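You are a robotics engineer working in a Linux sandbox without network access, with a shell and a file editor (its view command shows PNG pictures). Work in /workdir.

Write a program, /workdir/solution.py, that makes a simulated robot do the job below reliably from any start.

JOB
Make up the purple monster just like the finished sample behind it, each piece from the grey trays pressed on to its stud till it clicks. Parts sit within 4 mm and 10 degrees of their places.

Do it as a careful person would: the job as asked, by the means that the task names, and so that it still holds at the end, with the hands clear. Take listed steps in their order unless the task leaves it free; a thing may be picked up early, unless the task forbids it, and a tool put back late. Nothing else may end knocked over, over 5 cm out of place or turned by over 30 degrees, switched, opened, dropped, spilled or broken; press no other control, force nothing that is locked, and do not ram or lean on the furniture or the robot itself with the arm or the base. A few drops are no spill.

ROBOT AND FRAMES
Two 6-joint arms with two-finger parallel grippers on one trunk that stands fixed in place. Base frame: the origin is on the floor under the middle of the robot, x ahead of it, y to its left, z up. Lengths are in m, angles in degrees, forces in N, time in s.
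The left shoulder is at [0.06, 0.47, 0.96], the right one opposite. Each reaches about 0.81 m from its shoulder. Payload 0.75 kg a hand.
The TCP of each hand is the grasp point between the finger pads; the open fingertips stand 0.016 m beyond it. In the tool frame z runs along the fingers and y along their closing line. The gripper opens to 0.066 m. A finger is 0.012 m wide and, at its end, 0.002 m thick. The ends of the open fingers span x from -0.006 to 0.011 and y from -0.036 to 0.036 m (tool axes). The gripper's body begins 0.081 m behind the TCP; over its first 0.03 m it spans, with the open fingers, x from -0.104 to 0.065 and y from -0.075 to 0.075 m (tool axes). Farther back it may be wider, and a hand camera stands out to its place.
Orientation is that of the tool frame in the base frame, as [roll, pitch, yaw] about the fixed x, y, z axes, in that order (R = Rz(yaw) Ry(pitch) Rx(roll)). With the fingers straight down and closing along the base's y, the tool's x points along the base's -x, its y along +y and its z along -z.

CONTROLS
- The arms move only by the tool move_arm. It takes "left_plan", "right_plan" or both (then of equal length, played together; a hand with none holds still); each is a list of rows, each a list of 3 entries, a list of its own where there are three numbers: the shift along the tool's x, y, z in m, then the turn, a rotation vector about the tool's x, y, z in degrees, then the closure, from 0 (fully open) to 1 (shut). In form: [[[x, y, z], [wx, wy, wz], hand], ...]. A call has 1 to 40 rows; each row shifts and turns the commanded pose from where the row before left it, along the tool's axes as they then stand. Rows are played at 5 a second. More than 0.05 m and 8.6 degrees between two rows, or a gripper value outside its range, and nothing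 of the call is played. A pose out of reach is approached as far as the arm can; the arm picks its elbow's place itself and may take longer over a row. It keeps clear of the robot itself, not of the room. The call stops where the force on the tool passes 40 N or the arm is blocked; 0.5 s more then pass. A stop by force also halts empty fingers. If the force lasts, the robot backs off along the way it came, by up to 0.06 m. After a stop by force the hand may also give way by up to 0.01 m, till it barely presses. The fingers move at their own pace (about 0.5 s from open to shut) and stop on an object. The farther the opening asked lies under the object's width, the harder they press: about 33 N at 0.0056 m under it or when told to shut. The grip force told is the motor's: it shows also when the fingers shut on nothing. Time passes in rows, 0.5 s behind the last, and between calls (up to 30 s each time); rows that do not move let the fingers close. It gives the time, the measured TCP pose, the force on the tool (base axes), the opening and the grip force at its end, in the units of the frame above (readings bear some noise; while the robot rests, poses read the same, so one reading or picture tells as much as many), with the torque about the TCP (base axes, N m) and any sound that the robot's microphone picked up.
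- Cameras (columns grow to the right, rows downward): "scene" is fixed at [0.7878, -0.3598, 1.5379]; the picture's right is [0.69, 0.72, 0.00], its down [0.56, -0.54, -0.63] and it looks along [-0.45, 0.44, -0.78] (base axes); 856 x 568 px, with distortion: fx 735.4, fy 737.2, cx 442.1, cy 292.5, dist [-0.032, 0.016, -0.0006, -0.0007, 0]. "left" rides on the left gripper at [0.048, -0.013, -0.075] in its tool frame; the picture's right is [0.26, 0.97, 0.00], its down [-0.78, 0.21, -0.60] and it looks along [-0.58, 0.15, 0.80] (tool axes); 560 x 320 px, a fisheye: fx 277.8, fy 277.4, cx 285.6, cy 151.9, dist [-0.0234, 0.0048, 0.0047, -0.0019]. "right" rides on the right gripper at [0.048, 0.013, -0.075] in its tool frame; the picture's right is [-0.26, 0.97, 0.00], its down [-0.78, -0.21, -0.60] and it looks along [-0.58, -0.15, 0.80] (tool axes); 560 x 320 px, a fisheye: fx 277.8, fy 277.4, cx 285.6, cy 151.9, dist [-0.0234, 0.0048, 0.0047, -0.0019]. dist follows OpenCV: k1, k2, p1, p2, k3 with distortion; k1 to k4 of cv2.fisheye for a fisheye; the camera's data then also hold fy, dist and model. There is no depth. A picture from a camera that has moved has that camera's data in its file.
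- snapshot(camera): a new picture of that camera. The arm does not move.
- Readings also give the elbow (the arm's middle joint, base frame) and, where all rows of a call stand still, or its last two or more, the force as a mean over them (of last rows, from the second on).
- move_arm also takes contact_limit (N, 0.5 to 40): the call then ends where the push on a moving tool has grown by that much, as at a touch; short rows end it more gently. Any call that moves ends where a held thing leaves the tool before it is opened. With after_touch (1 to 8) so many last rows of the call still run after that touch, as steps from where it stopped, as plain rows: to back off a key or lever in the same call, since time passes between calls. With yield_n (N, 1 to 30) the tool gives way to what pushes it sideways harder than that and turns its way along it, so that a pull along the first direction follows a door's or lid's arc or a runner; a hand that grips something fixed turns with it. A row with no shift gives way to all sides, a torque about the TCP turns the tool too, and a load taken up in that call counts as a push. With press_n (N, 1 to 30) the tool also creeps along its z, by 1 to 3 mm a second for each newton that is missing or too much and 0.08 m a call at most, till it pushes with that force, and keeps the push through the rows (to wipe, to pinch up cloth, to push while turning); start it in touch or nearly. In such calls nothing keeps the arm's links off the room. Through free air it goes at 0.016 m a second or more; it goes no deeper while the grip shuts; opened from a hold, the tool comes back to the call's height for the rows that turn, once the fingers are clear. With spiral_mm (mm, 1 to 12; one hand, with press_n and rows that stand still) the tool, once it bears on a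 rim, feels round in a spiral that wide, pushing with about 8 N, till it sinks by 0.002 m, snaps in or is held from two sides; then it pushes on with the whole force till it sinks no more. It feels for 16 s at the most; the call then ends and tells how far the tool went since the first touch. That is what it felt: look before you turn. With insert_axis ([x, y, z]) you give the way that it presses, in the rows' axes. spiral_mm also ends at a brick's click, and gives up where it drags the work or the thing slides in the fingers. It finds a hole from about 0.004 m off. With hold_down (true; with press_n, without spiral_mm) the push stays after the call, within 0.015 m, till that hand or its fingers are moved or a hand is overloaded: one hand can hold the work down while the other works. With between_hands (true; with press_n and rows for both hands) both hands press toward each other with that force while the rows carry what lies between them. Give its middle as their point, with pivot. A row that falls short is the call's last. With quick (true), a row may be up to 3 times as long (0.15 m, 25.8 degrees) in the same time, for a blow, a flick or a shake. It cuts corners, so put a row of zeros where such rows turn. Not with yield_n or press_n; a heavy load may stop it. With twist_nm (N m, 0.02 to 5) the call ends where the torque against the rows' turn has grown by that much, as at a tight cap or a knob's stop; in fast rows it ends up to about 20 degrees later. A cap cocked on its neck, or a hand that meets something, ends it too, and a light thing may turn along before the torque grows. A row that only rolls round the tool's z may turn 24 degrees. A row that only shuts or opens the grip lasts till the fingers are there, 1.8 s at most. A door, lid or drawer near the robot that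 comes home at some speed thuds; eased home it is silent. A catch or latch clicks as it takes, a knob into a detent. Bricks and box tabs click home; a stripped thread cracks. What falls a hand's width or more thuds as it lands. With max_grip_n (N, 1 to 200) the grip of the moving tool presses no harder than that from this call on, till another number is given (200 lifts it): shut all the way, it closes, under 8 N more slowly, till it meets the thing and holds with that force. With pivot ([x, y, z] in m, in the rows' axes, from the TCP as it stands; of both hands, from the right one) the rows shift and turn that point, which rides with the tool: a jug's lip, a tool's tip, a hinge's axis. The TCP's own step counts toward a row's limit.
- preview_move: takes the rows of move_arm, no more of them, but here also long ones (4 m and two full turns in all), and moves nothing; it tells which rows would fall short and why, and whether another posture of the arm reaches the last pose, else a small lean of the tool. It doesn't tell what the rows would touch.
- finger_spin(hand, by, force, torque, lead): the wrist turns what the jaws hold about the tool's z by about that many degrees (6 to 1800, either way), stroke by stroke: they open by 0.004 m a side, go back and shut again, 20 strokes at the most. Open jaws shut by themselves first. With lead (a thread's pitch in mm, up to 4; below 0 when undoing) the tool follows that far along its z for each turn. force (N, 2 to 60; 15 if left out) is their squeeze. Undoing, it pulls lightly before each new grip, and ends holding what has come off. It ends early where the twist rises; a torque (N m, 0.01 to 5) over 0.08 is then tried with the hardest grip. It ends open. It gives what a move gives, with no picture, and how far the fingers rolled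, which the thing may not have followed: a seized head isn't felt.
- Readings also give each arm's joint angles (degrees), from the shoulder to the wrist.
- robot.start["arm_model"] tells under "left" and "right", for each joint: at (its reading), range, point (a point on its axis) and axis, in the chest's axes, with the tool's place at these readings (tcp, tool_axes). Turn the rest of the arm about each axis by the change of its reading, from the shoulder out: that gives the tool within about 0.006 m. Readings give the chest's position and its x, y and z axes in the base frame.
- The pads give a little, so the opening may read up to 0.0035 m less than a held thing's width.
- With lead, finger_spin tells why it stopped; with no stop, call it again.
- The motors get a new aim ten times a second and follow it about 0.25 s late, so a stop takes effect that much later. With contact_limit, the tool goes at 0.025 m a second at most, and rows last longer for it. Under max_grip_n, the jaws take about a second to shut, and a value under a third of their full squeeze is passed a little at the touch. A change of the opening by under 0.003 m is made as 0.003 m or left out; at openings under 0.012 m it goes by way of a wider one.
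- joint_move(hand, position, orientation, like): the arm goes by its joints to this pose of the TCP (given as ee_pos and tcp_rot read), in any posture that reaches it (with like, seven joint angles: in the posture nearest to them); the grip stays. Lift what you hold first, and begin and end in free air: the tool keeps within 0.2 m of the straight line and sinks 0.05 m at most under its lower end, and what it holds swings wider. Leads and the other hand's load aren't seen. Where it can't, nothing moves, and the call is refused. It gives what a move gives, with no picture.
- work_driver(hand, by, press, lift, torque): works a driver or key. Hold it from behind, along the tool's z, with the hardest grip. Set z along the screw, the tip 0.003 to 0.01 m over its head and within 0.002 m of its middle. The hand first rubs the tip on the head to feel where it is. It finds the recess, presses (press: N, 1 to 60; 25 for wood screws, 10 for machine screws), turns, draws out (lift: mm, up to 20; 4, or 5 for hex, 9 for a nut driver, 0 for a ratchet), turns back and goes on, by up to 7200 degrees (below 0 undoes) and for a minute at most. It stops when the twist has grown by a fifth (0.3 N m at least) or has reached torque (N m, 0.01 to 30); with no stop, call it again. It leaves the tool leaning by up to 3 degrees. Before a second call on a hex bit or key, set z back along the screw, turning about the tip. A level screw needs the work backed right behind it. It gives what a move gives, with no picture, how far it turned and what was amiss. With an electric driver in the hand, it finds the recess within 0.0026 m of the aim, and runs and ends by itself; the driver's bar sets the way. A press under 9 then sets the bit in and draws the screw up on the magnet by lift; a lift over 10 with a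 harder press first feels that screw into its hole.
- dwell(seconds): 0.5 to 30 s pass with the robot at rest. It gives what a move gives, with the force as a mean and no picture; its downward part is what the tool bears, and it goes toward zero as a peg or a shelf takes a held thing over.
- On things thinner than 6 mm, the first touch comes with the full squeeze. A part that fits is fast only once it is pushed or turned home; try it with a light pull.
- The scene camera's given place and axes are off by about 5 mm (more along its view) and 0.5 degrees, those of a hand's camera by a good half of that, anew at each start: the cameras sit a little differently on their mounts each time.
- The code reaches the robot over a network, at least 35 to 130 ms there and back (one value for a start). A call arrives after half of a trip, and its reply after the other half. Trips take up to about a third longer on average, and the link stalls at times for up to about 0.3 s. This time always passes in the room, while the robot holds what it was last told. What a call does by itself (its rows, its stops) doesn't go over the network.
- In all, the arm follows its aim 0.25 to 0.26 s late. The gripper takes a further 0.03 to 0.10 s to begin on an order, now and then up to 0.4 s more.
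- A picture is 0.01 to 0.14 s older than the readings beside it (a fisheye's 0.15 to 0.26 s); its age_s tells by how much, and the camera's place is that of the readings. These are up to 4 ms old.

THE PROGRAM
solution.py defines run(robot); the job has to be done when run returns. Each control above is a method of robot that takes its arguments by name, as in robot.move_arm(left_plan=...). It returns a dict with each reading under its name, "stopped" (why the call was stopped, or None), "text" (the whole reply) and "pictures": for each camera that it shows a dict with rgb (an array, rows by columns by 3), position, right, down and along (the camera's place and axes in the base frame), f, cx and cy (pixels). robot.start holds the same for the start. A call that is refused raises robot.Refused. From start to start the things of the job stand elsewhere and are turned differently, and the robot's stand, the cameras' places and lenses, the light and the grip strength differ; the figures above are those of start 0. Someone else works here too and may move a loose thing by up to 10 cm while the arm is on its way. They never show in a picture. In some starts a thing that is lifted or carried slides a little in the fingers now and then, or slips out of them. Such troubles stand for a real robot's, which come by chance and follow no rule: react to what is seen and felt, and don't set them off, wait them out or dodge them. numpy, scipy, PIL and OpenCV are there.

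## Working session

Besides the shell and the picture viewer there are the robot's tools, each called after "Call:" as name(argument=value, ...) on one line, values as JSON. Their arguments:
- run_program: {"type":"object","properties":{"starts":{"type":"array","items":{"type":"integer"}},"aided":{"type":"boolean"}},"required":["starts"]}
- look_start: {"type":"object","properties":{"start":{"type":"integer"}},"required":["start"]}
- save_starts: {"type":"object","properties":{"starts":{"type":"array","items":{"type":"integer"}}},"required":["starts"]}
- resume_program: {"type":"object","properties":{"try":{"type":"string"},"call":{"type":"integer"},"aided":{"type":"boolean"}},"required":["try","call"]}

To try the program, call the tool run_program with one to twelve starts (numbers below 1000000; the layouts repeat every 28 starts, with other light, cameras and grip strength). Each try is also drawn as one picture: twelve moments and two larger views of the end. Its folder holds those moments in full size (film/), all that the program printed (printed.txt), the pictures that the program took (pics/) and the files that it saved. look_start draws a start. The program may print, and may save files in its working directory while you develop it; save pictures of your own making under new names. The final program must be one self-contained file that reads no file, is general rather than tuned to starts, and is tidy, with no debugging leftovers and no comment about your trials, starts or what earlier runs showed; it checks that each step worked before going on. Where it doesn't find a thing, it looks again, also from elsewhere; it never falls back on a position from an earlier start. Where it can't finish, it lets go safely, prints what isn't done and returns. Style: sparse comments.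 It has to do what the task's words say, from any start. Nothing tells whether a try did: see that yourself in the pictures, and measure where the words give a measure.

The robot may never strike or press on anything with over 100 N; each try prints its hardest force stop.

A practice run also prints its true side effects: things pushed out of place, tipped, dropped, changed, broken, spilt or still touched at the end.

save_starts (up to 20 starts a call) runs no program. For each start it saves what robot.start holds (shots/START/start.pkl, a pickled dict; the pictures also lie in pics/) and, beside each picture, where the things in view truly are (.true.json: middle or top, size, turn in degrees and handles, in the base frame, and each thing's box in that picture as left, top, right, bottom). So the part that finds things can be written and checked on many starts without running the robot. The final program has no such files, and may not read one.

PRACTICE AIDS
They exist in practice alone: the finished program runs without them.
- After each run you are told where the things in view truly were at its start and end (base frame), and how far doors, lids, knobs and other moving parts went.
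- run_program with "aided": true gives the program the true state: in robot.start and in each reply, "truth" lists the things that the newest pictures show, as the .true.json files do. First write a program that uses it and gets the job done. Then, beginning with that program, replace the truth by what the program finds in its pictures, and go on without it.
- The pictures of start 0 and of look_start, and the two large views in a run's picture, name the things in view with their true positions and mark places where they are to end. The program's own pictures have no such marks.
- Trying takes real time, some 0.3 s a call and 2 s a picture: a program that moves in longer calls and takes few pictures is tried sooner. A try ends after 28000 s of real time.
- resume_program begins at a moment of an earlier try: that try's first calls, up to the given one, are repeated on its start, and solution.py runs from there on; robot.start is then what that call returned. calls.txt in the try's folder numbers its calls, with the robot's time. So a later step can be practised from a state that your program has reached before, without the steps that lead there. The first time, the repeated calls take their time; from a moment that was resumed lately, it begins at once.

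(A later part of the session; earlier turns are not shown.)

Call:
run_program(starts=[151,152,153,154,155,156,157,158,159,160,161,169])

```text
start 151: the program ran to its end; ended at 1554 s after 776 calls; force stops 0; side effects: none; picture: runs/055_start151/film.png
truly, at the start (base frame, m): monster body middle [0.49, 0.168, 0.771], turned 170.0 degrees; monster big eye middle [0.545, -0.173, 0.766], turned -89.0 degrees; monster nose middle [0.544, -0.118, 0.762], turned -89.0 degrees; monster small eye middle [0.463, -0.004, 0.765], turned -89.0 degrees; monster belly button middle [0.464, -0.059, 0.76], turned -89.0 degrees; monster horn middle [0.589, 0.52, 0.765], turned 82.0 degrees; monster ear middle [0.543, -0.003, 0.766], turned -89.0 degrees; monster yellow-handed arm middle [0.499, 0.392, 0.764], turned -94.0 degrees; monster red-footed leg middle [0.512, 0.556, 0.767], turned -94.0 degrees; monster small eye middle [0.464, -0.114, 0.765], turned -89.0 degrees; monster belly button middle [0.465, -0.169, 0.76], turned -89.0 degrees; monster horn middle [0.583, 0.426, 0.765], turned 82.0 degrees; monster ear middle [0.544, -0.063, 0.766], turned -89.0 degrees; monster red-handed arm middle [0.506, 0.502, 0.764], turned -94.0 degrees; monster yellow-footed leg middle [0.504, 0.447, 0.767], turned -94.0 degrees; face tray middle [0.504, -0.089, 0.755], turned -89.0 degrees
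truly, at the end (base frame, m): monster body middle [0.481, 0.158, 0.771], turned 156.0 degrees; monster big eye middle [0.465, 0.12, 0.808], turned -27.0 degrees; monster nose middle [0.479, 0.152, 0.804], turned -50.0 degrees; monster small eye middle [0.438, 0.144, 0.807], turned -82.0 degrees; monster belly button middle [0.516, 0.189, 0.801], turned -23.0 degrees; monster horn middle [0.421, 0.084, 0.771], turned 156.0 degrees; monster ear middle [0.401, 0.154, 0.771], turned 66.0 degrees; monster yellow-handed arm middle [0.568, 0.137, 0.771], turned -114.0 degrees; monster red-footed leg middle [0.546, 0.241, 0.771], turned -24.0 degrees; monster small eye middle [0.5, 0.117, 0.807], turned -43.0 degrees; monster belly button middle [0.481, 0.204, 0.801], turned -25.0 degrees; monster horn middle [0.467, 0.063, 0.771], turned -24.0 degrees; monster ear middle [0.533, 0.096, 0.771], turned -114.0 degrees; monster red-handed arm middle [0.408, 0.208, 0.771], turned 66.0 degrees; monster yellow-footed leg middle [0.5, 0.262, 0.771], turned -24.0 degrees; limb tray middle [0.534, 0.47, 0.755], turned -94.0 degrees
All pieces are on.

start 152: the program ran to its end; ended at 2185 s after 1053 calls; force stops 0; side effects: none; picture: runs/055_start152/film.png
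truly, at the start (base frame, m): monster body middle [0.494, 0.3, 0.771], turned -83.0 degrees; monster big eye middle [0.522, -0.126, 0.766], turned -95.0 degrees; monster nose middle [0.527, -0.071, 0.762], turned -95.0 degrees; monster small eye middle [0.458, 0.05, 0.765], turned -95.0 degrees; monster belly button middle [0.453, -0.004, 0.76], turned -95.0 degrees; monster horn middle [0.569, 0.61, 0.765], turned 81.0 degrees; monster ear middle [0.537, 0.043, 0.766], turned -95.0 degrees; monster yellow-handed arm middle [0.476, 0.484, 0.764], turned -95.0 degrees; monster red-footed leg middle [0.493, 0.648, 0.767], turned -95.0 degrees; monster small eye middle [0.448, -0.059, 0.765], turned -95.0 degrees; monster belly button middle [0.443, -0.114, 0.76], turned -95.0 degrees; monster horn middle [0.561, 0.516, 0.765], turned 81.0 degrees; monster ear middle [0.532, -0.017, 0.766], turned -95.0 degrees; monster red-handed arm middle [0.486, 0.594, 0.764], turned -95.0 degrees; monster yellow-footed leg middle [0.483, 0.539, 0.767], turned -95.0 degrees; face tray middle [0.49, -0.038, 0.755], turned -95.0 degrees
truly, at the end (base frame, m): monster body middle [0.455, 0.213, 0.771], turned 106.0 degrees; monster big eye middle [0.416, 0.201, 0.808], turned -54.0 degrees; monster nose middle [0.449, 0.211, 0.804], turned -74.0 degrees; monster small eye middle [0.417, 0.237, 0.807], turned -109.0 degrees; monster belly button middle [0.501, 0.206, 0.801], turned -73.0 degrees; monster horn middle [0.36, 0.212, 0.771], turned 106.0 degrees; monster ear middle [0.44, 0.133, 0.771], turned -164.0 degrees; monster yellow-handed arm middle [0.494, 0.132, 0.771], turned -164.0 degrees; monster red-footed leg middle [0.56, 0.216, 0.771], turned -74.0 degrees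; monster small eye middle [0.436, 0.172, 0.807], turned -112.0 degrees; monster belly button middle [0.49, 0.242, 0.801], turned -74.0 degrees; monster horn middle [0.373, 0.163, 0.771], turned -74.0 degrees; monster ear middle [0.492, 0.6, 0.766], turned -91.0 degrees; monster red-handed arm middle [0.447, 0.301, 0.771], turned 16.0 degrees; monster yellow-footed leg middle [0.547, 0.264, 0.771], turned -74.0 degrees; limb tray middle [0.513, 0.561, 0.755], turned -95.0 degrees
Trouble: the right hand cannot hold the body.
Trouble: the right hand cannot hold the body.
Trouble: the right hand cannot hold the body.
Trouble: the right hand cannot hold the body.
Trouble: the right hand cannot hold the body.
Trouble: the right hand cannot hold the body.
Trouble: the right hand cannot hold the body.
Trouble: the right hand cannot hold the body.
Trouble: the right hand cannot hold the body.
Trouble: the right hand cannot hold the body.
Trouble: the right hand cannot hold the body.
Trouble: the right hand cannot hold the body.
Not done: second ear

start 153: the program ran to its end; ended at 1209 s after 598 calls; force stops 0; side effects: none; picture: runs/055_start153/film.png
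truly, at the start (base frame, m): monster body middle [0.437, 0.288, 0.771], turned 75.0 degrees; monster big eye middle [0.452, -0.096, 0.766], turned -87.0 degrees; monster nose middle [0.449, -0.041, 0.762], turned -87.0 degrees; monster small eye middle [0.364, 0.07, 0.765], turned -87.0 degrees; monster belly button middle [0.366, 0.016, 0.76], turned -87.0 degrees; monster horn middle [0.447, 0.658, 0.765], turned 88.0 degrees; monster ear middle [0.444, 0.074, 0.766], turned -87.0 degrees; monster yellow-handed arm middle [0.37, 0.521, 0.764], turned -88.0 degrees; monster red-footed leg middle [0.367, 0.686, 0.767], turned -88.0 degrees; monster small eye middle [0.369, -0.039, 0.765], turned -87.0 degrees; monster belly button middle [0.372, -0.094, 0.76], turned -87.0 degrees; monster horn middle [0.45, 0.563, 0.765], turned 88.0 degrees; monster ear middle [0.446, 0.014, 0.766], turned -87.0 degrees; monster red-handed arm middle [0.366, 0.631, 0.764], turned -88.0 degrees; monster yellow-footed leg middle [0.37, 0.576, 0.767], turned -88.0 degrees; face tray middle [0.408, -0.013, 0.755], turned -87.0 degrees
truly, at the end (base frame, m): monster body middle [0.368, 0.231, 0.771], turned 161.0 degrees; monster big eye middle [0.355, 0.192, 0.808], turned -89.0 degrees; monster nose middle [0.366, 0.225, 0.804], turned -46.0 degrees; monster small eye middle [0.391, 0.191, 0.807], turned -77.0 degrees; monster belly button middle [0.4, 0.264, 0.801], turned -19.0 degrees; monster horn middle [0.314, 0.152, 0.771], turned 161.0 degrees; monster ear middle [0.288, 0.22, 0.771], turned 71.0 degrees; monster yellow-handed arm middle [0.456, 0.217, 0.771], turned -109.0 degrees; monster red-footed leg middle [0.425, 0.319, 0.771], turned -19.0 degrees; monster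 small eye middle [0.326, 0.214, 0.807], turned -74.0 degrees; monster belly button middle [0.364, 0.277, 0.801], turned -107.0 degrees; monster horn middle [0.362, 0.135, 0.771], turned -19.0 degrees; monster ear middle [0.425, 0.173, 0.771], turned -109.0 degrees; monster red-handed arm middle [0.29, 0.275, 0.771], turned 71.0 degrees; monster yellow-footed leg middle [0.378, 0.336, 0.771], turned -19.0 degrees; limb tray middle [0.397, 0.602, 0.755], turned -88.0 degrees
truly, parts that move: ink pad lid turns from 0 (shut) to 178 (open) degrees: -0 at the start, -0 to -0 on the way, -0 at the end
Trouble: the body is not where it was.
All pieces are on.

start 154: the program ran to its end; ended at 1422 s after 692 calls; force stops 0; side effects: none; picture: runs/055_start154/film.png
truly, at the start (base frame, m): monster body middle [0.585, 0.194, 0.771], turned -5.0 degrees; monster big eye middle [0.473, -0.251, 0.766], turned -88.0 degrees; monster nose middle [0.471, -0.196, 0.762], turned -88.0 degrees; monster small eye middle [0.387, -0.084, 0.765], turned -88.0 degrees; monster belly button middle [0.389, -0.139, 0.76], turned -88.0 degrees; monster horn middle [0.512, 0.57, 0.765], turned 96.0 degrees; monster ear middle [0.467, -0.081, 0.766], turned -88.0 degrees; monster yellow-handed arm middle [0.454, 0.424, 0.764], turned -80.0 degrees; monster red-footed leg middle [0.428, 0.587, 0.767], turned -80.0 degrees; monster small eye middle [0.391, -0.194, 0.765], turned -88.0 degrees; monster belly button middle [0.393, -0.249, 0.76], turned -88.0 degrees; monster horn middle [0.528, 0.476, 0.765], turned 96.0 degrees; monster ear middle [0.469, -0.141, 0.766], turned -88.0 degrees; monster red-handed arm middle [0.435, 0.532, 0.764], turned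 -80.0 degrees; monster yellow-footed leg middle [0.447, 0.478, 0.767], turned -80.0 degrees; face tray middle [0.43, -0.167, 0.755], turned -88.0 degrees
truly, at the end (base frame, m): monster body middle [0.442, 0.103, 0.771], turned 163.0 degrees; monster big eye middle [0.431, 0.063, 0.808], turned -81.0 degrees; monster nose middle [0.44, 0.097, 0.804], turned -107.0 degrees; monster small eye middle [0.401, 0.084, 0.807], turned -79.0 degrees; monster belly button middle [0.472, 0.138, 0.801], turned -105.0 degrees; monster horn middle [0.392, 0.021, 0.771], turned -17.0 degrees; monster ear middle [0.363, 0.089, 0.771], turned 73.0 degrees; monster yellow-handed arm middle [0.531, 0.093, 0.771], turned -107.0 degrees; monster red-footed leg middle [0.495, 0.194, 0.771], turned -17.0 degrees; monster small eye middle [0.466, 0.064, 0.807], turned -162.0 degrees; monster belly button middle [0.436, 0.148, 0.801], turned 75.0 degrees; monster horn middle [0.44, 0.007, 0.771], turned -17.0 degrees; monster ear middle [0.501, 0.048, 0.771], turned -107.0 degrees; monster red-handed arm middle [0.363, 0.143, 0.771], turned 73.0 degrees; monster yellow-footed leg middle [0.447, 0.208, 0.771], turned -17.0 degrees; limb tray middle [0.47, 0.507, 0.755], turned -80.0 degrees
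truly, parts that move: knitting mill crank turns from 0 (shut) to 360 (open) degrees: 0 at the start, 0 to 0 on the way, 0 at the end
All pieces are on.

start 155: the program ran to its end; ended at 1427 s after 709 calls; force stops 0; side effects: none; picture: runs/055_start155/film.png
truly, at the start (base frame, m): monster body middle [0.425, 0.207, 0.771], turned 124.0 degrees; monster big eye middle [0.436, -0.127, 0.766], turned -87.0 degrees; monster nose middle [0.433, -0.072, 0.762], turned -87.0 degrees; monster small eye middle [0.347, 0.039, 0.765], turned -87.0 degrees; monster belly button middle [0.35, -0.016, 0.76], turned -87.0 degrees; monster horn middle [0.438, 0.603, 0.765], turned 84.0 degrees; monster ear middle [0.427, 0.043, 0.766], turned -87.0 degrees; monster yellow-handed arm middle [0.352, 0.471, 0.764], turned -92.0 degrees; monster red-footed leg middle [0.359, 0.636, 0.767], turned -92.0 degrees; monster small eye middle [0.353, -0.071, 0.765], turned -87.0 degrees; monster belly button middle [0.356, -0.126, 0.76], turned -87.0 degrees; monster horn middle [0.434, 0.508, 0.765], turned 84.0 degrees; monster ear middle [0.43, -0.017, 0.766], turned -87.0 degrees; monster red-handed arm middle [0.355, 0.581, 0.764], turned -92.0 degrees; monster yellow-footed leg middle [0.356, 0.526, 0.767], turned -92.0 degrees; face tray middle [0.392, -0.044, 0.755], turned -87.0 degrees
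truly, at the end (base frame, m): monster body middle [0.355, 0.202, 0.771], turned 171.0 degrees; monster big eye middle [0.349, 0.162, 0.808], turned -79.0 degrees; monster nose middle [0.354, 0.196, 0.804], turned -107.0 degrees; monster small eye middle [0.317, 0.178, 0.807], turned -80.0 degrees; monster belly button middle [0.381, 0.241, 0.801], turned -97.0 degrees; monster horn middle [0.315, 0.115, 0.771], turned -9.0 degrees; monster ear middle [0.278, 0.179, 0.771], turned 81.0 degrees; monster yellow-handed arm middle [0.444, 0.204, 0.771], turned -99.0 degrees; monster red-footed leg middle [0.397, 0.299, 0.771], turned -9.0 degrees; monster small eye middle [0.384, 0.167, 0.807], turned -39.0 degrees; monster belly button middle [0.343, 0.247, 0.801], turned -9.0 degrees; monster horn middle [0.365, 0.107, 0.771], turned -9.0 degrees; monster ear middle [0.421, 0.155, 0.771], turned -99.0 degrees; monster red-handed arm middle [0.271, 0.232, 0.771], turned 81.0 degrees; monster yellow-footed leg middle [0.347, 0.307, 0.771], turned -9.0 degrees; limb tray middle [0.384, 0.55, 0.755], turned -92.0 degrees
All pieces are on.

start 156: the program ran to its end; ended at 1334 s after 654 calls; force stops 0; side effects: none; picture: runs/055_start156/film.png
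truly, at the start (base frame, m): monster body middle [0.355, 0.272, 0.771], turned 37.0 degrees; monster big eye middle [0.4, -0.074, 0.766], turned -92.0 degrees; monster nose middle [0.401, -0.019, 0.762], turned -92.0 degrees; monster small eye middle [0.324, 0.098, 0.765], turned -92.0 degrees; monster belly button middle [0.323, 0.043, 0.76], turned -92.0 degrees; monster horn middle [0.386, 0.667, 0.765], turned 90.0 degrees; monster ear middle [0.404, 0.096, 0.766], turned -92.0 degrees; monster yellow-handed arm middle [0.314, 0.527, 0.764], turned -86.0 degrees; monster red-footed leg middle [0.304, 0.692, 0.767], turned -86.0 degrees; monster small eye middle [0.321, -0.012, 0.765], turned -92.0 degrees; monster belly button middle [0.32, -0.067, 0.76], turned -92.0 degrees; monster horn middle [0.392, 0.572, 0.765], turned 90.0 degrees; monster ear middle [0.403, 0.036, 0.766], turned -92.0 degrees; monster red-handed arm middle [0.306, 0.637, 0.764], turned -86.0 degrees; monster yellow-footed leg middle [0.312, 0.582, 0.767], turned -86.0 degrees; face tray middle [0.362, 0.012, 0.755], turned -92.0 degrees
truly, at the end (base frame, m): monster body middle [0.318, 0.259, 0.771], turned 174.0 degrees; monster big eye middle [0.314, 0.218, 0.808], turned -95.0 degrees; monster nose middle [0.318, 0.253, 0.804], turned -81.0 degrees; monster small eye middle [0.282, 0.232, 0.807], turned -87.0 degrees; monster belly button middle [0.342, 0.298, 0.801], turned -98.0 degrees; monster horn middle [0.334, 0.164, 0.771], turned -6.0 degrees; monster ear middle [0.243, 0.23, 0.771], turned 84.0 degrees; monster yellow-handed arm middle [0.407, 0.265, 0.771], turned -96.0 degrees; monster red-footed leg middle [0.354, 0.358, 0.771], turned -6.0 degrees; monster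 small eye middle [0.349, 0.225, 0.807], turned -76.0 degrees; monster belly button middle [0.304, 0.302, 0.801], turned -96.0 degrees; monster horn middle [0.284, 0.169, 0.771], turned 174.0 degrees; monster ear middle [0.387, 0.215, 0.771], turned -96.0 degrees; monster red-handed arm middle [0.233, 0.284, 0.771], turned 84.0 degrees; monster yellow-footed leg middle [0.304, 0.363, 0.771], turned -6.0 degrees; limb tray middle [0.338, 0.609, 0.755], turned -86.0 degrees
Trouble: the body is not where it was.
All pieces are on.

start 157: the program ran to its end; ended at 1480 s after 724 calls; force stops 0; side effects: none; picture: runs/055_start157/film.png
truly, at the start (base frame, m): monster body middle [0.478, 0.106, 0.771], turned -127.0 degrees; monster big eye middle [0.479, -0.22, 0.766], turned -94.0 degrees; monster nose middle [0.483, -0.166, 0.762], turned -94.0 degrees; monster small eye middle [0.411, -0.045, 0.765], turned -94.0 degrees; monster belly button middle [0.407, -0.1, 0.76], turned -94.0 degrees; monster horn middle [0.501, 0.559, 0.765], turned 89.0 degrees; monster ear middle [0.491, -0.051, 0.766], turned -94.0 degrees; monster yellow-handed arm middle [0.427, 0.42, 0.764], turned -87.0 degrees; monster red-footed leg middle [0.42, 0.585, 0.767], turned -87.0 degrees; monster small eye middle [0.404, -0.155, 0.765], turned -94.0 degrees; monster belly button middle [0.4, -0.21, 0.76], turned -94.0 degrees; monster horn middle [0.507, 0.464, 0.765], turned 89.0 degrees; monster ear middle [0.487, -0.111, 0.766], turned -94.0 degrees; monster red-handed arm middle [0.421, 0.53, 0.764], turned -87.0 degrees; monster yellow-footed leg middle [0.426, 0.475, 0.767], turned -87.0 degrees; face tray middle [0.445, -0.133, 0.755],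 turned -94.0 degrees
truly, at the end (base frame, m): monster body middle [0.408, 0.131, 0.771], turned 165.0 degrees; monster big eye middle [0.398, 0.091, 0.808], turned -68.0 degrees; monster nose middle [0.407, 0.125, 0.804], turned -115.0 degrees; monster small eye middle [0.433, 0.093, 0.807], turned -55.0 degrees; monster belly button middle [0.437, 0.167, 0.801], turned -105.0 degrees; monster horn middle [0.409, 0.035, 0.771], turned 165.0 degrees; monster ear middle [0.329, 0.115, 0.771], turned 75.0 degrees; monster yellow-handed arm middle [0.497, 0.124, 0.771], turned -105.0 degrees; monster red-footed leg middle [0.458, 0.224, 0.771], turned -15.0 degrees; monster small eye middle [0.368, 0.111, 0.807], turned -80.0 degrees; monster belly button middle [0.4, 0.177, 0.801], turned -16.0 degrees; monster horn middle [0.361, 0.048, 0.771], turned 165.0 degrees; monster ear middle [0.469, 0.078, 0.771], turned -105.0 degrees; monster red-handed arm middle [0.327, 0.169, 0.771], turned 75.0 degrees; monster yellow-footed leg middle [0.41, 0.236, 0.771], turned -15.0 degrees; limb tray middle [0.452, 0.502, 0.755], turned -87.0 degrees
All pieces are on.

start 158: the program ran to its end; ended at 1421 s after 678 calls; force stops 0; side effects: none; picture: runs/055_start158/film.png
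truly, at the start (base frame, m): monster body middle [0.339, 0.208, 0.771], turned 147.0 degrees; monster big eye middle [0.375, -0.16, 0.766], turned -95.0 degrees; monster nose middle [0.38, -0.105, 0.762], turned -95.0 degrees; monster small eye middle [0.311, 0.017, 0.765], turned -95.0 degrees; monster belly button middle [0.306, -0.038, 0.76], turned -95.0 degrees; monster horn middle [0.43, 0.583, 0.765], turned 89.0 degrees; monster ear middle [0.39, 0.01, 0.766], turned -95.0 degrees; monster yellow-handed arm middle [0.357, 0.444, 0.764], turned -87.0 degrees; monster red-footed leg middle [0.349, 0.609, 0.767], turned -87.0 degrees; monster small eye middle [0.301, -0.093, 0.765], turned -95.0 degrees; monster belly button middle [0.296, -0.148, 0.76], turned -95.0 degrees; monster horn middle [0.436, 0.488, 0.765], turned 89.0 degrees; monster ear middle [0.385, -0.05, 0.766], turned -95.0 degrees; monster red-handed arm middle [0.35, 0.554, 0.764], turned -87.0 degrees; monster yellow-footed leg middle [0.355, 0.499, 0.767], turned -87.0 degrees; face tray middle [0.343, -0.071, 0.755], turned -95.0 degrees
truly, at the end (base frame, m): monster body middle [0.316, 0.181, 0.771], turned 163.0 degrees; monster big eye middle [0.304, 0.142, 0.808], turned -71.0 degrees; monster nose middle [0.315, 0.175, 0.804], turned -86.0 degrees; monster small eye middle [0.275, 0.162, 0.807], turned -92.0 degrees; monster belly button middle [0.347, 0.216, 0.801], turned -107.0 degrees; monster horn middle [0.313, 0.085, 0.771], turned -17.0 degrees; monster ear middle [0.237, 0.168, 0.771], turned 73.0 degrees; monster yellow-handed arm middle [0.405, 0.171, 0.771], turned -107.0 degrees; monster red-footed leg middle [0.37, 0.272, 0.771], turned -17.0 degrees; monster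 small eye middle [0.34, 0.142, 0.807], turned -64.0 degrees; monster belly button middle [0.311, 0.227, 0.801], turned -107.0 degrees; monster horn middle [0.265, 0.1, 0.771], turned -17.0 degrees; monster ear middle [0.375, 0.125, 0.771], turned -107.0 degrees; monster red-handed arm middle [0.237, 0.222, 0.771], turned 73.0 degrees; monster yellow-footed leg middle [0.323, 0.286, 0.771], turned -17.0 degrees; limb tray middle [0.382, 0.525, 0.755], turned -87.0 degrees
Trouble: the left arm stopped: out of reach.
Trouble: the right arm does not reach.
All pieces are on.

start 159: the program ran to its end; ended at 1341 s after 646 calls; force stops 0; side effects: none; picture: runs/055_start159/film.png
truly, at the start (base frame, m): monster body middle [0.534, 0.317, 0.771], turned 78.0 degrees; monster big eye middle [0.489, -0.113, 0.766], turned -98.0 degrees; monster nose middle [0.497, -0.059, 0.762], turned -98.0 degrees; monster small eye middle [0.435, 0.066, 0.765], turned -98.0 degrees; monster belly button middle [0.427, 0.012, 0.76], turned -98.0 degrees; monster horn middle [0.534, 0.681, 0.765], turned 88.0 degrees; monster ear middle [0.514, 0.055, 0.766], turned -98.0 degrees; monster yellow-handed arm middle [0.456, 0.545, 0.764], turned -89.0 degrees; monster red-footed leg middle [0.454, 0.71, 0.767], turned -89.0 degrees; monster small eye middle [0.419, -0.042, 0.765], turned -98.0 degrees; monster belly button middle [0.411, -0.097, 0.76], turned -98.0 degrees; monster horn middle [0.537, 0.586, 0.765], turned 88.0 degrees; monster ear middle [0.506, -0.005, 0.766], turned -98.0 degrees; monster red-handed arm middle [0.453, 0.654, 0.764], turned -89.0 degrees; monster yellow-footed leg middle [0.457, 0.6, 0.767], turned -89.0 degrees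; face tray middle [0.462, -0.024, 0.755], turned -98.0 degrees
truly, at the end (base frame, m): monster body middle [0.416, 0.217, 0.771], turned 139.0 degrees; monster big eye middle [0.389, 0.186, 0.808], turned -160.0 degrees; monster nose middle [0.412, 0.212, 0.804], turned -54.0 degrees; monster small eye middle [0.37, 0.216, 0.807], turned -87.0 degrees; monster belly button middle [0.458, 0.236, 0.801], turned -42.0 degrees; monster horn middle [0.374, 0.131, 0.771], turned 139.0 degrees; monster ear middle [0.338, 0.237, 0.771], turned 49.0 degrees; monster yellow-handed arm middle [0.492, 0.171, 0.771], turned -131.0 degrees; monster red-footed leg middle [0.502, 0.277, 0.771], turned -41.0 degrees; monster small eye middle [0.422, 0.172, 0.807], turned -85.0 degrees; monster belly button middle [0.429, 0.261, 0.801], turned 142.0 degrees; monster horn middle [0.336, 0.163, 0.771], turned 139.0 degrees; monster ear middle [0.447, 0.142, 0.771], turned -131.0 degrees; monster red-handed arm middle [0.36, 0.286, 0.771], turned 49.0 degrees; monster yellow-footed leg middle [0.464, 0.31, 0.771], turned -41.0 degrees; limb tray middle [0.484, 0.625, 0.755], turned -89.0 degrees
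truly, parts that move: counter reset button slides from 0 (shut) to 4 (open) mm: -0 at the start, -0 to -0 on the way, -0 at the end
Trouble: the big eye is not where it was.
All pieces are on.

start 160: the program ran to its end; ended at 1433 s after 689 calls; force stops 0; side effects: none; picture: runs/055_start160/film.png
truly, at the start (base frame, m): monster body middle [0.41, 0.211, 0.771], turned 38.0 degrees; monster big eye middle [0.395, -0.204, 0.766], turned -97.0 degrees; monster nose middle [0.401, -0.15, 0.762], turned -97.0 degrees; monster small eye middle [0.335, -0.026, 0.765], turned -97.0 degrees; monster belly button middle [0.328, -0.081, 0.76], turned -97.0 degrees; monster horn middle [0.44, 0.576, 0.765], turned 85.0 degrees; monster ear middle [0.414, -0.035, 0.766], turned -97.0 degrees; monster yellow-handed arm middle [0.355, 0.443, 0.764], turned -91.0 degrees; monster red-footed leg middle [0.361, 0.608, 0.767], turned -91.0 degrees; monster small eye middle [0.322, -0.135, 0.765], turned -97.0 degrees; monster belly button middle [0.316, -0.19, 0.76], turned -97.0 degrees; monster horn middle [0.438, 0.481, 0.765], turned 85.0 degrees; monster ear middle [0.407, -0.095, 0.766], turned -97.0 degrees; monster red-handed arm middle [0.358, 0.553, 0.764], turned -91.0 degrees; monster yellow-footed leg middle [0.358, 0.498, 0.767], turned -91.0 degrees; face tray middle [0.365, -0.115, 0.755], turned -97.0 degrees
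truly, at the end (base frame, m): monster body middle [0.336, 0.155, 0.771], turned 162.0 degrees; monster big eye middle [0.323, 0.116, 0.808], turned -113.0 degrees; monster nose middle [0.334, 0.15, 0.804], turned -79.0 degrees; monster small eye middle [0.294, 0.138, 0.807], turned -96.0 degrees; monster belly button middle [0.367, 0.189, 0.801], turned -109.0 degrees; monster horn middle [0.283, 0.076, 0.771], turned 162.0 degrees; monster ear middle [0.393, 0.098, 0.771], turned -108.0 degrees; monster yellow-handed arm middle [0.424, 0.143, 0.771], turned -108.0 degrees; monster red-footed leg middle [0.392, 0.244, 0.771], turned -18.0 degrees; monster small eye middle [0.359, 0.116, 0.807], turned -172.0 degrees; monster belly button middle [0.331, 0.201, 0.801], turned -107.0 degrees; monster horn middle [0.33, 0.06, 0.771], turned 162.0 degrees; monster ear middle [0.256, 0.144, 0.771], turned 72.0 degrees; monster red-handed arm middle [0.258, 0.198, 0.771], turned 72.0 degrees; monster yellow-footed leg middle [0.344, 0.26, 0.771], turned -18.0 degrees; limb tray middle [0.386, 0.522, 0.755], turned -91.0 degrees
All pieces are on.

start 161: the program ran to its end; ended at 1484 s after 711 calls; force stops 0; side effects: none; picture: runs/055_start161/film.png
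truly, at the start (base frame, m): monster body middle [0.34, 0.069, 0.771], turned -20.0 degrees; monster big eye middle [0.324, -0.309, 0.766], turned -89.0 degrees; monster nose middle [0.323, -0.254, 0.762], turned -89.0 degrees; monster small eye middle [0.24, -0.141, 0.765], turned -89.0 degrees; monster belly button middle [0.242, -0.196, 0.76], turned -89.0 degrees; monster horn middle [0.333, 0.485, 0.765], turned 88.0 degrees; monster ear middle [0.32, -0.139, 0.766], turned -89.0 degrees; monster yellow-handed arm middle [0.255, 0.349, 0.764], turned -89.0 degrees; monster red-footed leg middle [0.253, 0.514, 0.767], turned -89.0 degrees; monster small eye middle [0.243, -0.251, 0.765], turned -89.0 degrees; monster belly button middle [0.244, -0.306, 0.76], turned -89.0 degrees; monster horn middle [0.335, 0.39, 0.765], turned 88.0 degrees; monster ear middle [0.322, -0.199, 0.766], turned -89.0 degrees; monster red-handed arm middle [0.252, 0.459, 0.764], turned -89.0 degrees; monster yellow-footed leg middle [0.255, 0.404, 0.767], turned -89.0 degrees; finished sample middle [0.549, 0.117, 0.887], turned -76.0 degrees
truly, at the end (base frame, m): monster body middle [0.311, 0.135, 0.771], turned 159.0 degrees; monster big eye middle [0.297, 0.096, 0.808], turned -16.0 degrees; monster nose middle [0.309, 0.129, 0.804], turned -1.0 degrees; monster small eye middle [0.269, 0.119, 0.807], turned -135.0 degrees; monster belly button middle [0.344, 0.167, 0.801], turned 156.0 degrees; monster horn middle [0.255, 0.057, 0.771], turned -21.0 degrees; monster ear middle [0.231, 0.126, 0.771], turned 69.0 degrees; monster yellow-handed arm middle [0.399, 0.119, 0.771], turned -111.0 degrees; monster red-footed leg middle [0.37, 0.222, 0.771], turned -21.0 degrees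; monster small eye middle [0.332, 0.095, 0.807], turned 117.0 degrees; monster belly button middle [0.308, 0.181, 0.801], turned 158.0 degrees; monster horn middle [0.302, 0.04, 0.771], turned -21.0 degrees; monster ear middle [0.366, 0.076, 0.771], turned -111.0 degrees; monster red-handed arm middle [0.235, 0.181, 0.771], turned 69.0 degrees; monster yellow-footed leg middle [0.324, 0.239, 0.771], turned -21.0 degrees; limb tray middle [0.282, 0.43, 0.755], turned -89.0 degrees
truly, parts that move: knitting mill crank turns from 0 (shut) to 360 (open) degrees: 0 at the start, 0 to 0 on the way, 0 at the end; row counter button slides from 0 (shut) to 4 (open) mm: -0 at the start, -0 to -0 on the way, -0 at the end
Trouble: the first ear is not where it was.
All pieces are on.

start 169: the program ran to its end; ended at 1442 s after 714 calls; force stops 0; side effects: none; picture: runs/055_start169/film.png
truly, at the start (base frame, m): monster body middle [0.502, 0.247, 0.771], turned 84.0 degrees; monster big eye middle [0.5, -0.081, 0.766], turned -99.0 degrees; monster nose middle [0.508, -0.026, 0.762], turned -99.0 degrees; monster small eye middle [0.446, 0.099, 0.765], turned -99.0 degrees; monster belly button middle [0.438, 0.045, 0.76], turned -99.0 degrees; monster horn middle [0.507, 0.655, 0.765], turned 97.0 degrees; monster ear middle [0.525, 0.087, 0.766], turned -99.0 degrees; monster yellow-handed arm middle [0.453, 0.507, 0.764], turned -79.0 degrees; monster red-footed leg middle [0.423, 0.67, 0.767], turned -79.0 degrees; monster small eye middle [0.43, -0.009, 0.765], turned -99.0 degrees; monster belly button middle [0.422, -0.064, 0.76], turned -99.0 degrees; monster horn middle [0.526, 0.562, 0.765], turned 97.0 degrees; monster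 ear middle [0.516, 0.028, 0.766], turned -99.0 degrees; monster red-handed arm middle [0.432, 0.615, 0.764], turned -79.0 degrees; monster yellow-footed leg middle [0.445, 0.562, 0.767], turned -79.0 degrees; face tray middle [0.473, 0.009, 0.755], turned -99.0 degrees
truly, at the end (base frame, m): monster body middle [0.415, 0.229, 0.771], turned 165.0 degrees; monster big eye middle [0.404, 0.189, 0.808], turned -107.0 degrees; monster nose middle [0.413, 0.223, 0.804], turned -140.0 degrees; monster small eye middle [0.374, 0.208, 0.807], turned -92.0 degrees; monster belly button middle [0.444, 0.264, 0.801], turned -104.0 degrees; monster horn middle [0.367, 0.146, 0.771], turned -15.0 degrees; monster ear middle [0.336, 0.212, 0.771], turned 75.0 degrees; monster yellow-handed arm middle [0.504, 0.222, 0.771], turned -105.0 degrees; monster red-footed leg middle [0.465, 0.321, 0.771], turned -15.0 degrees; monster small eye middle [0.44, 0.191, 0.807], turned -67.0 degrees; monster belly button middle [0.407, 0.274, 0.801], turned -105.0 degrees; monster horn middle [0.416, 0.133, 0.771], turned -15.0 degrees; monster ear middle [0.476, 0.176, 0.771], turned -105.0 degrees; monster red-handed arm middle [0.334, 0.266, 0.771], turned 75.0 degrees; monster yellow-footed leg middle [0.416, 0.334, 0.771], turned -15.0 degrees; limb tray middle [0.468, 0.592, 0.755], turned -79.0 degrees
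All pieces are on.
```

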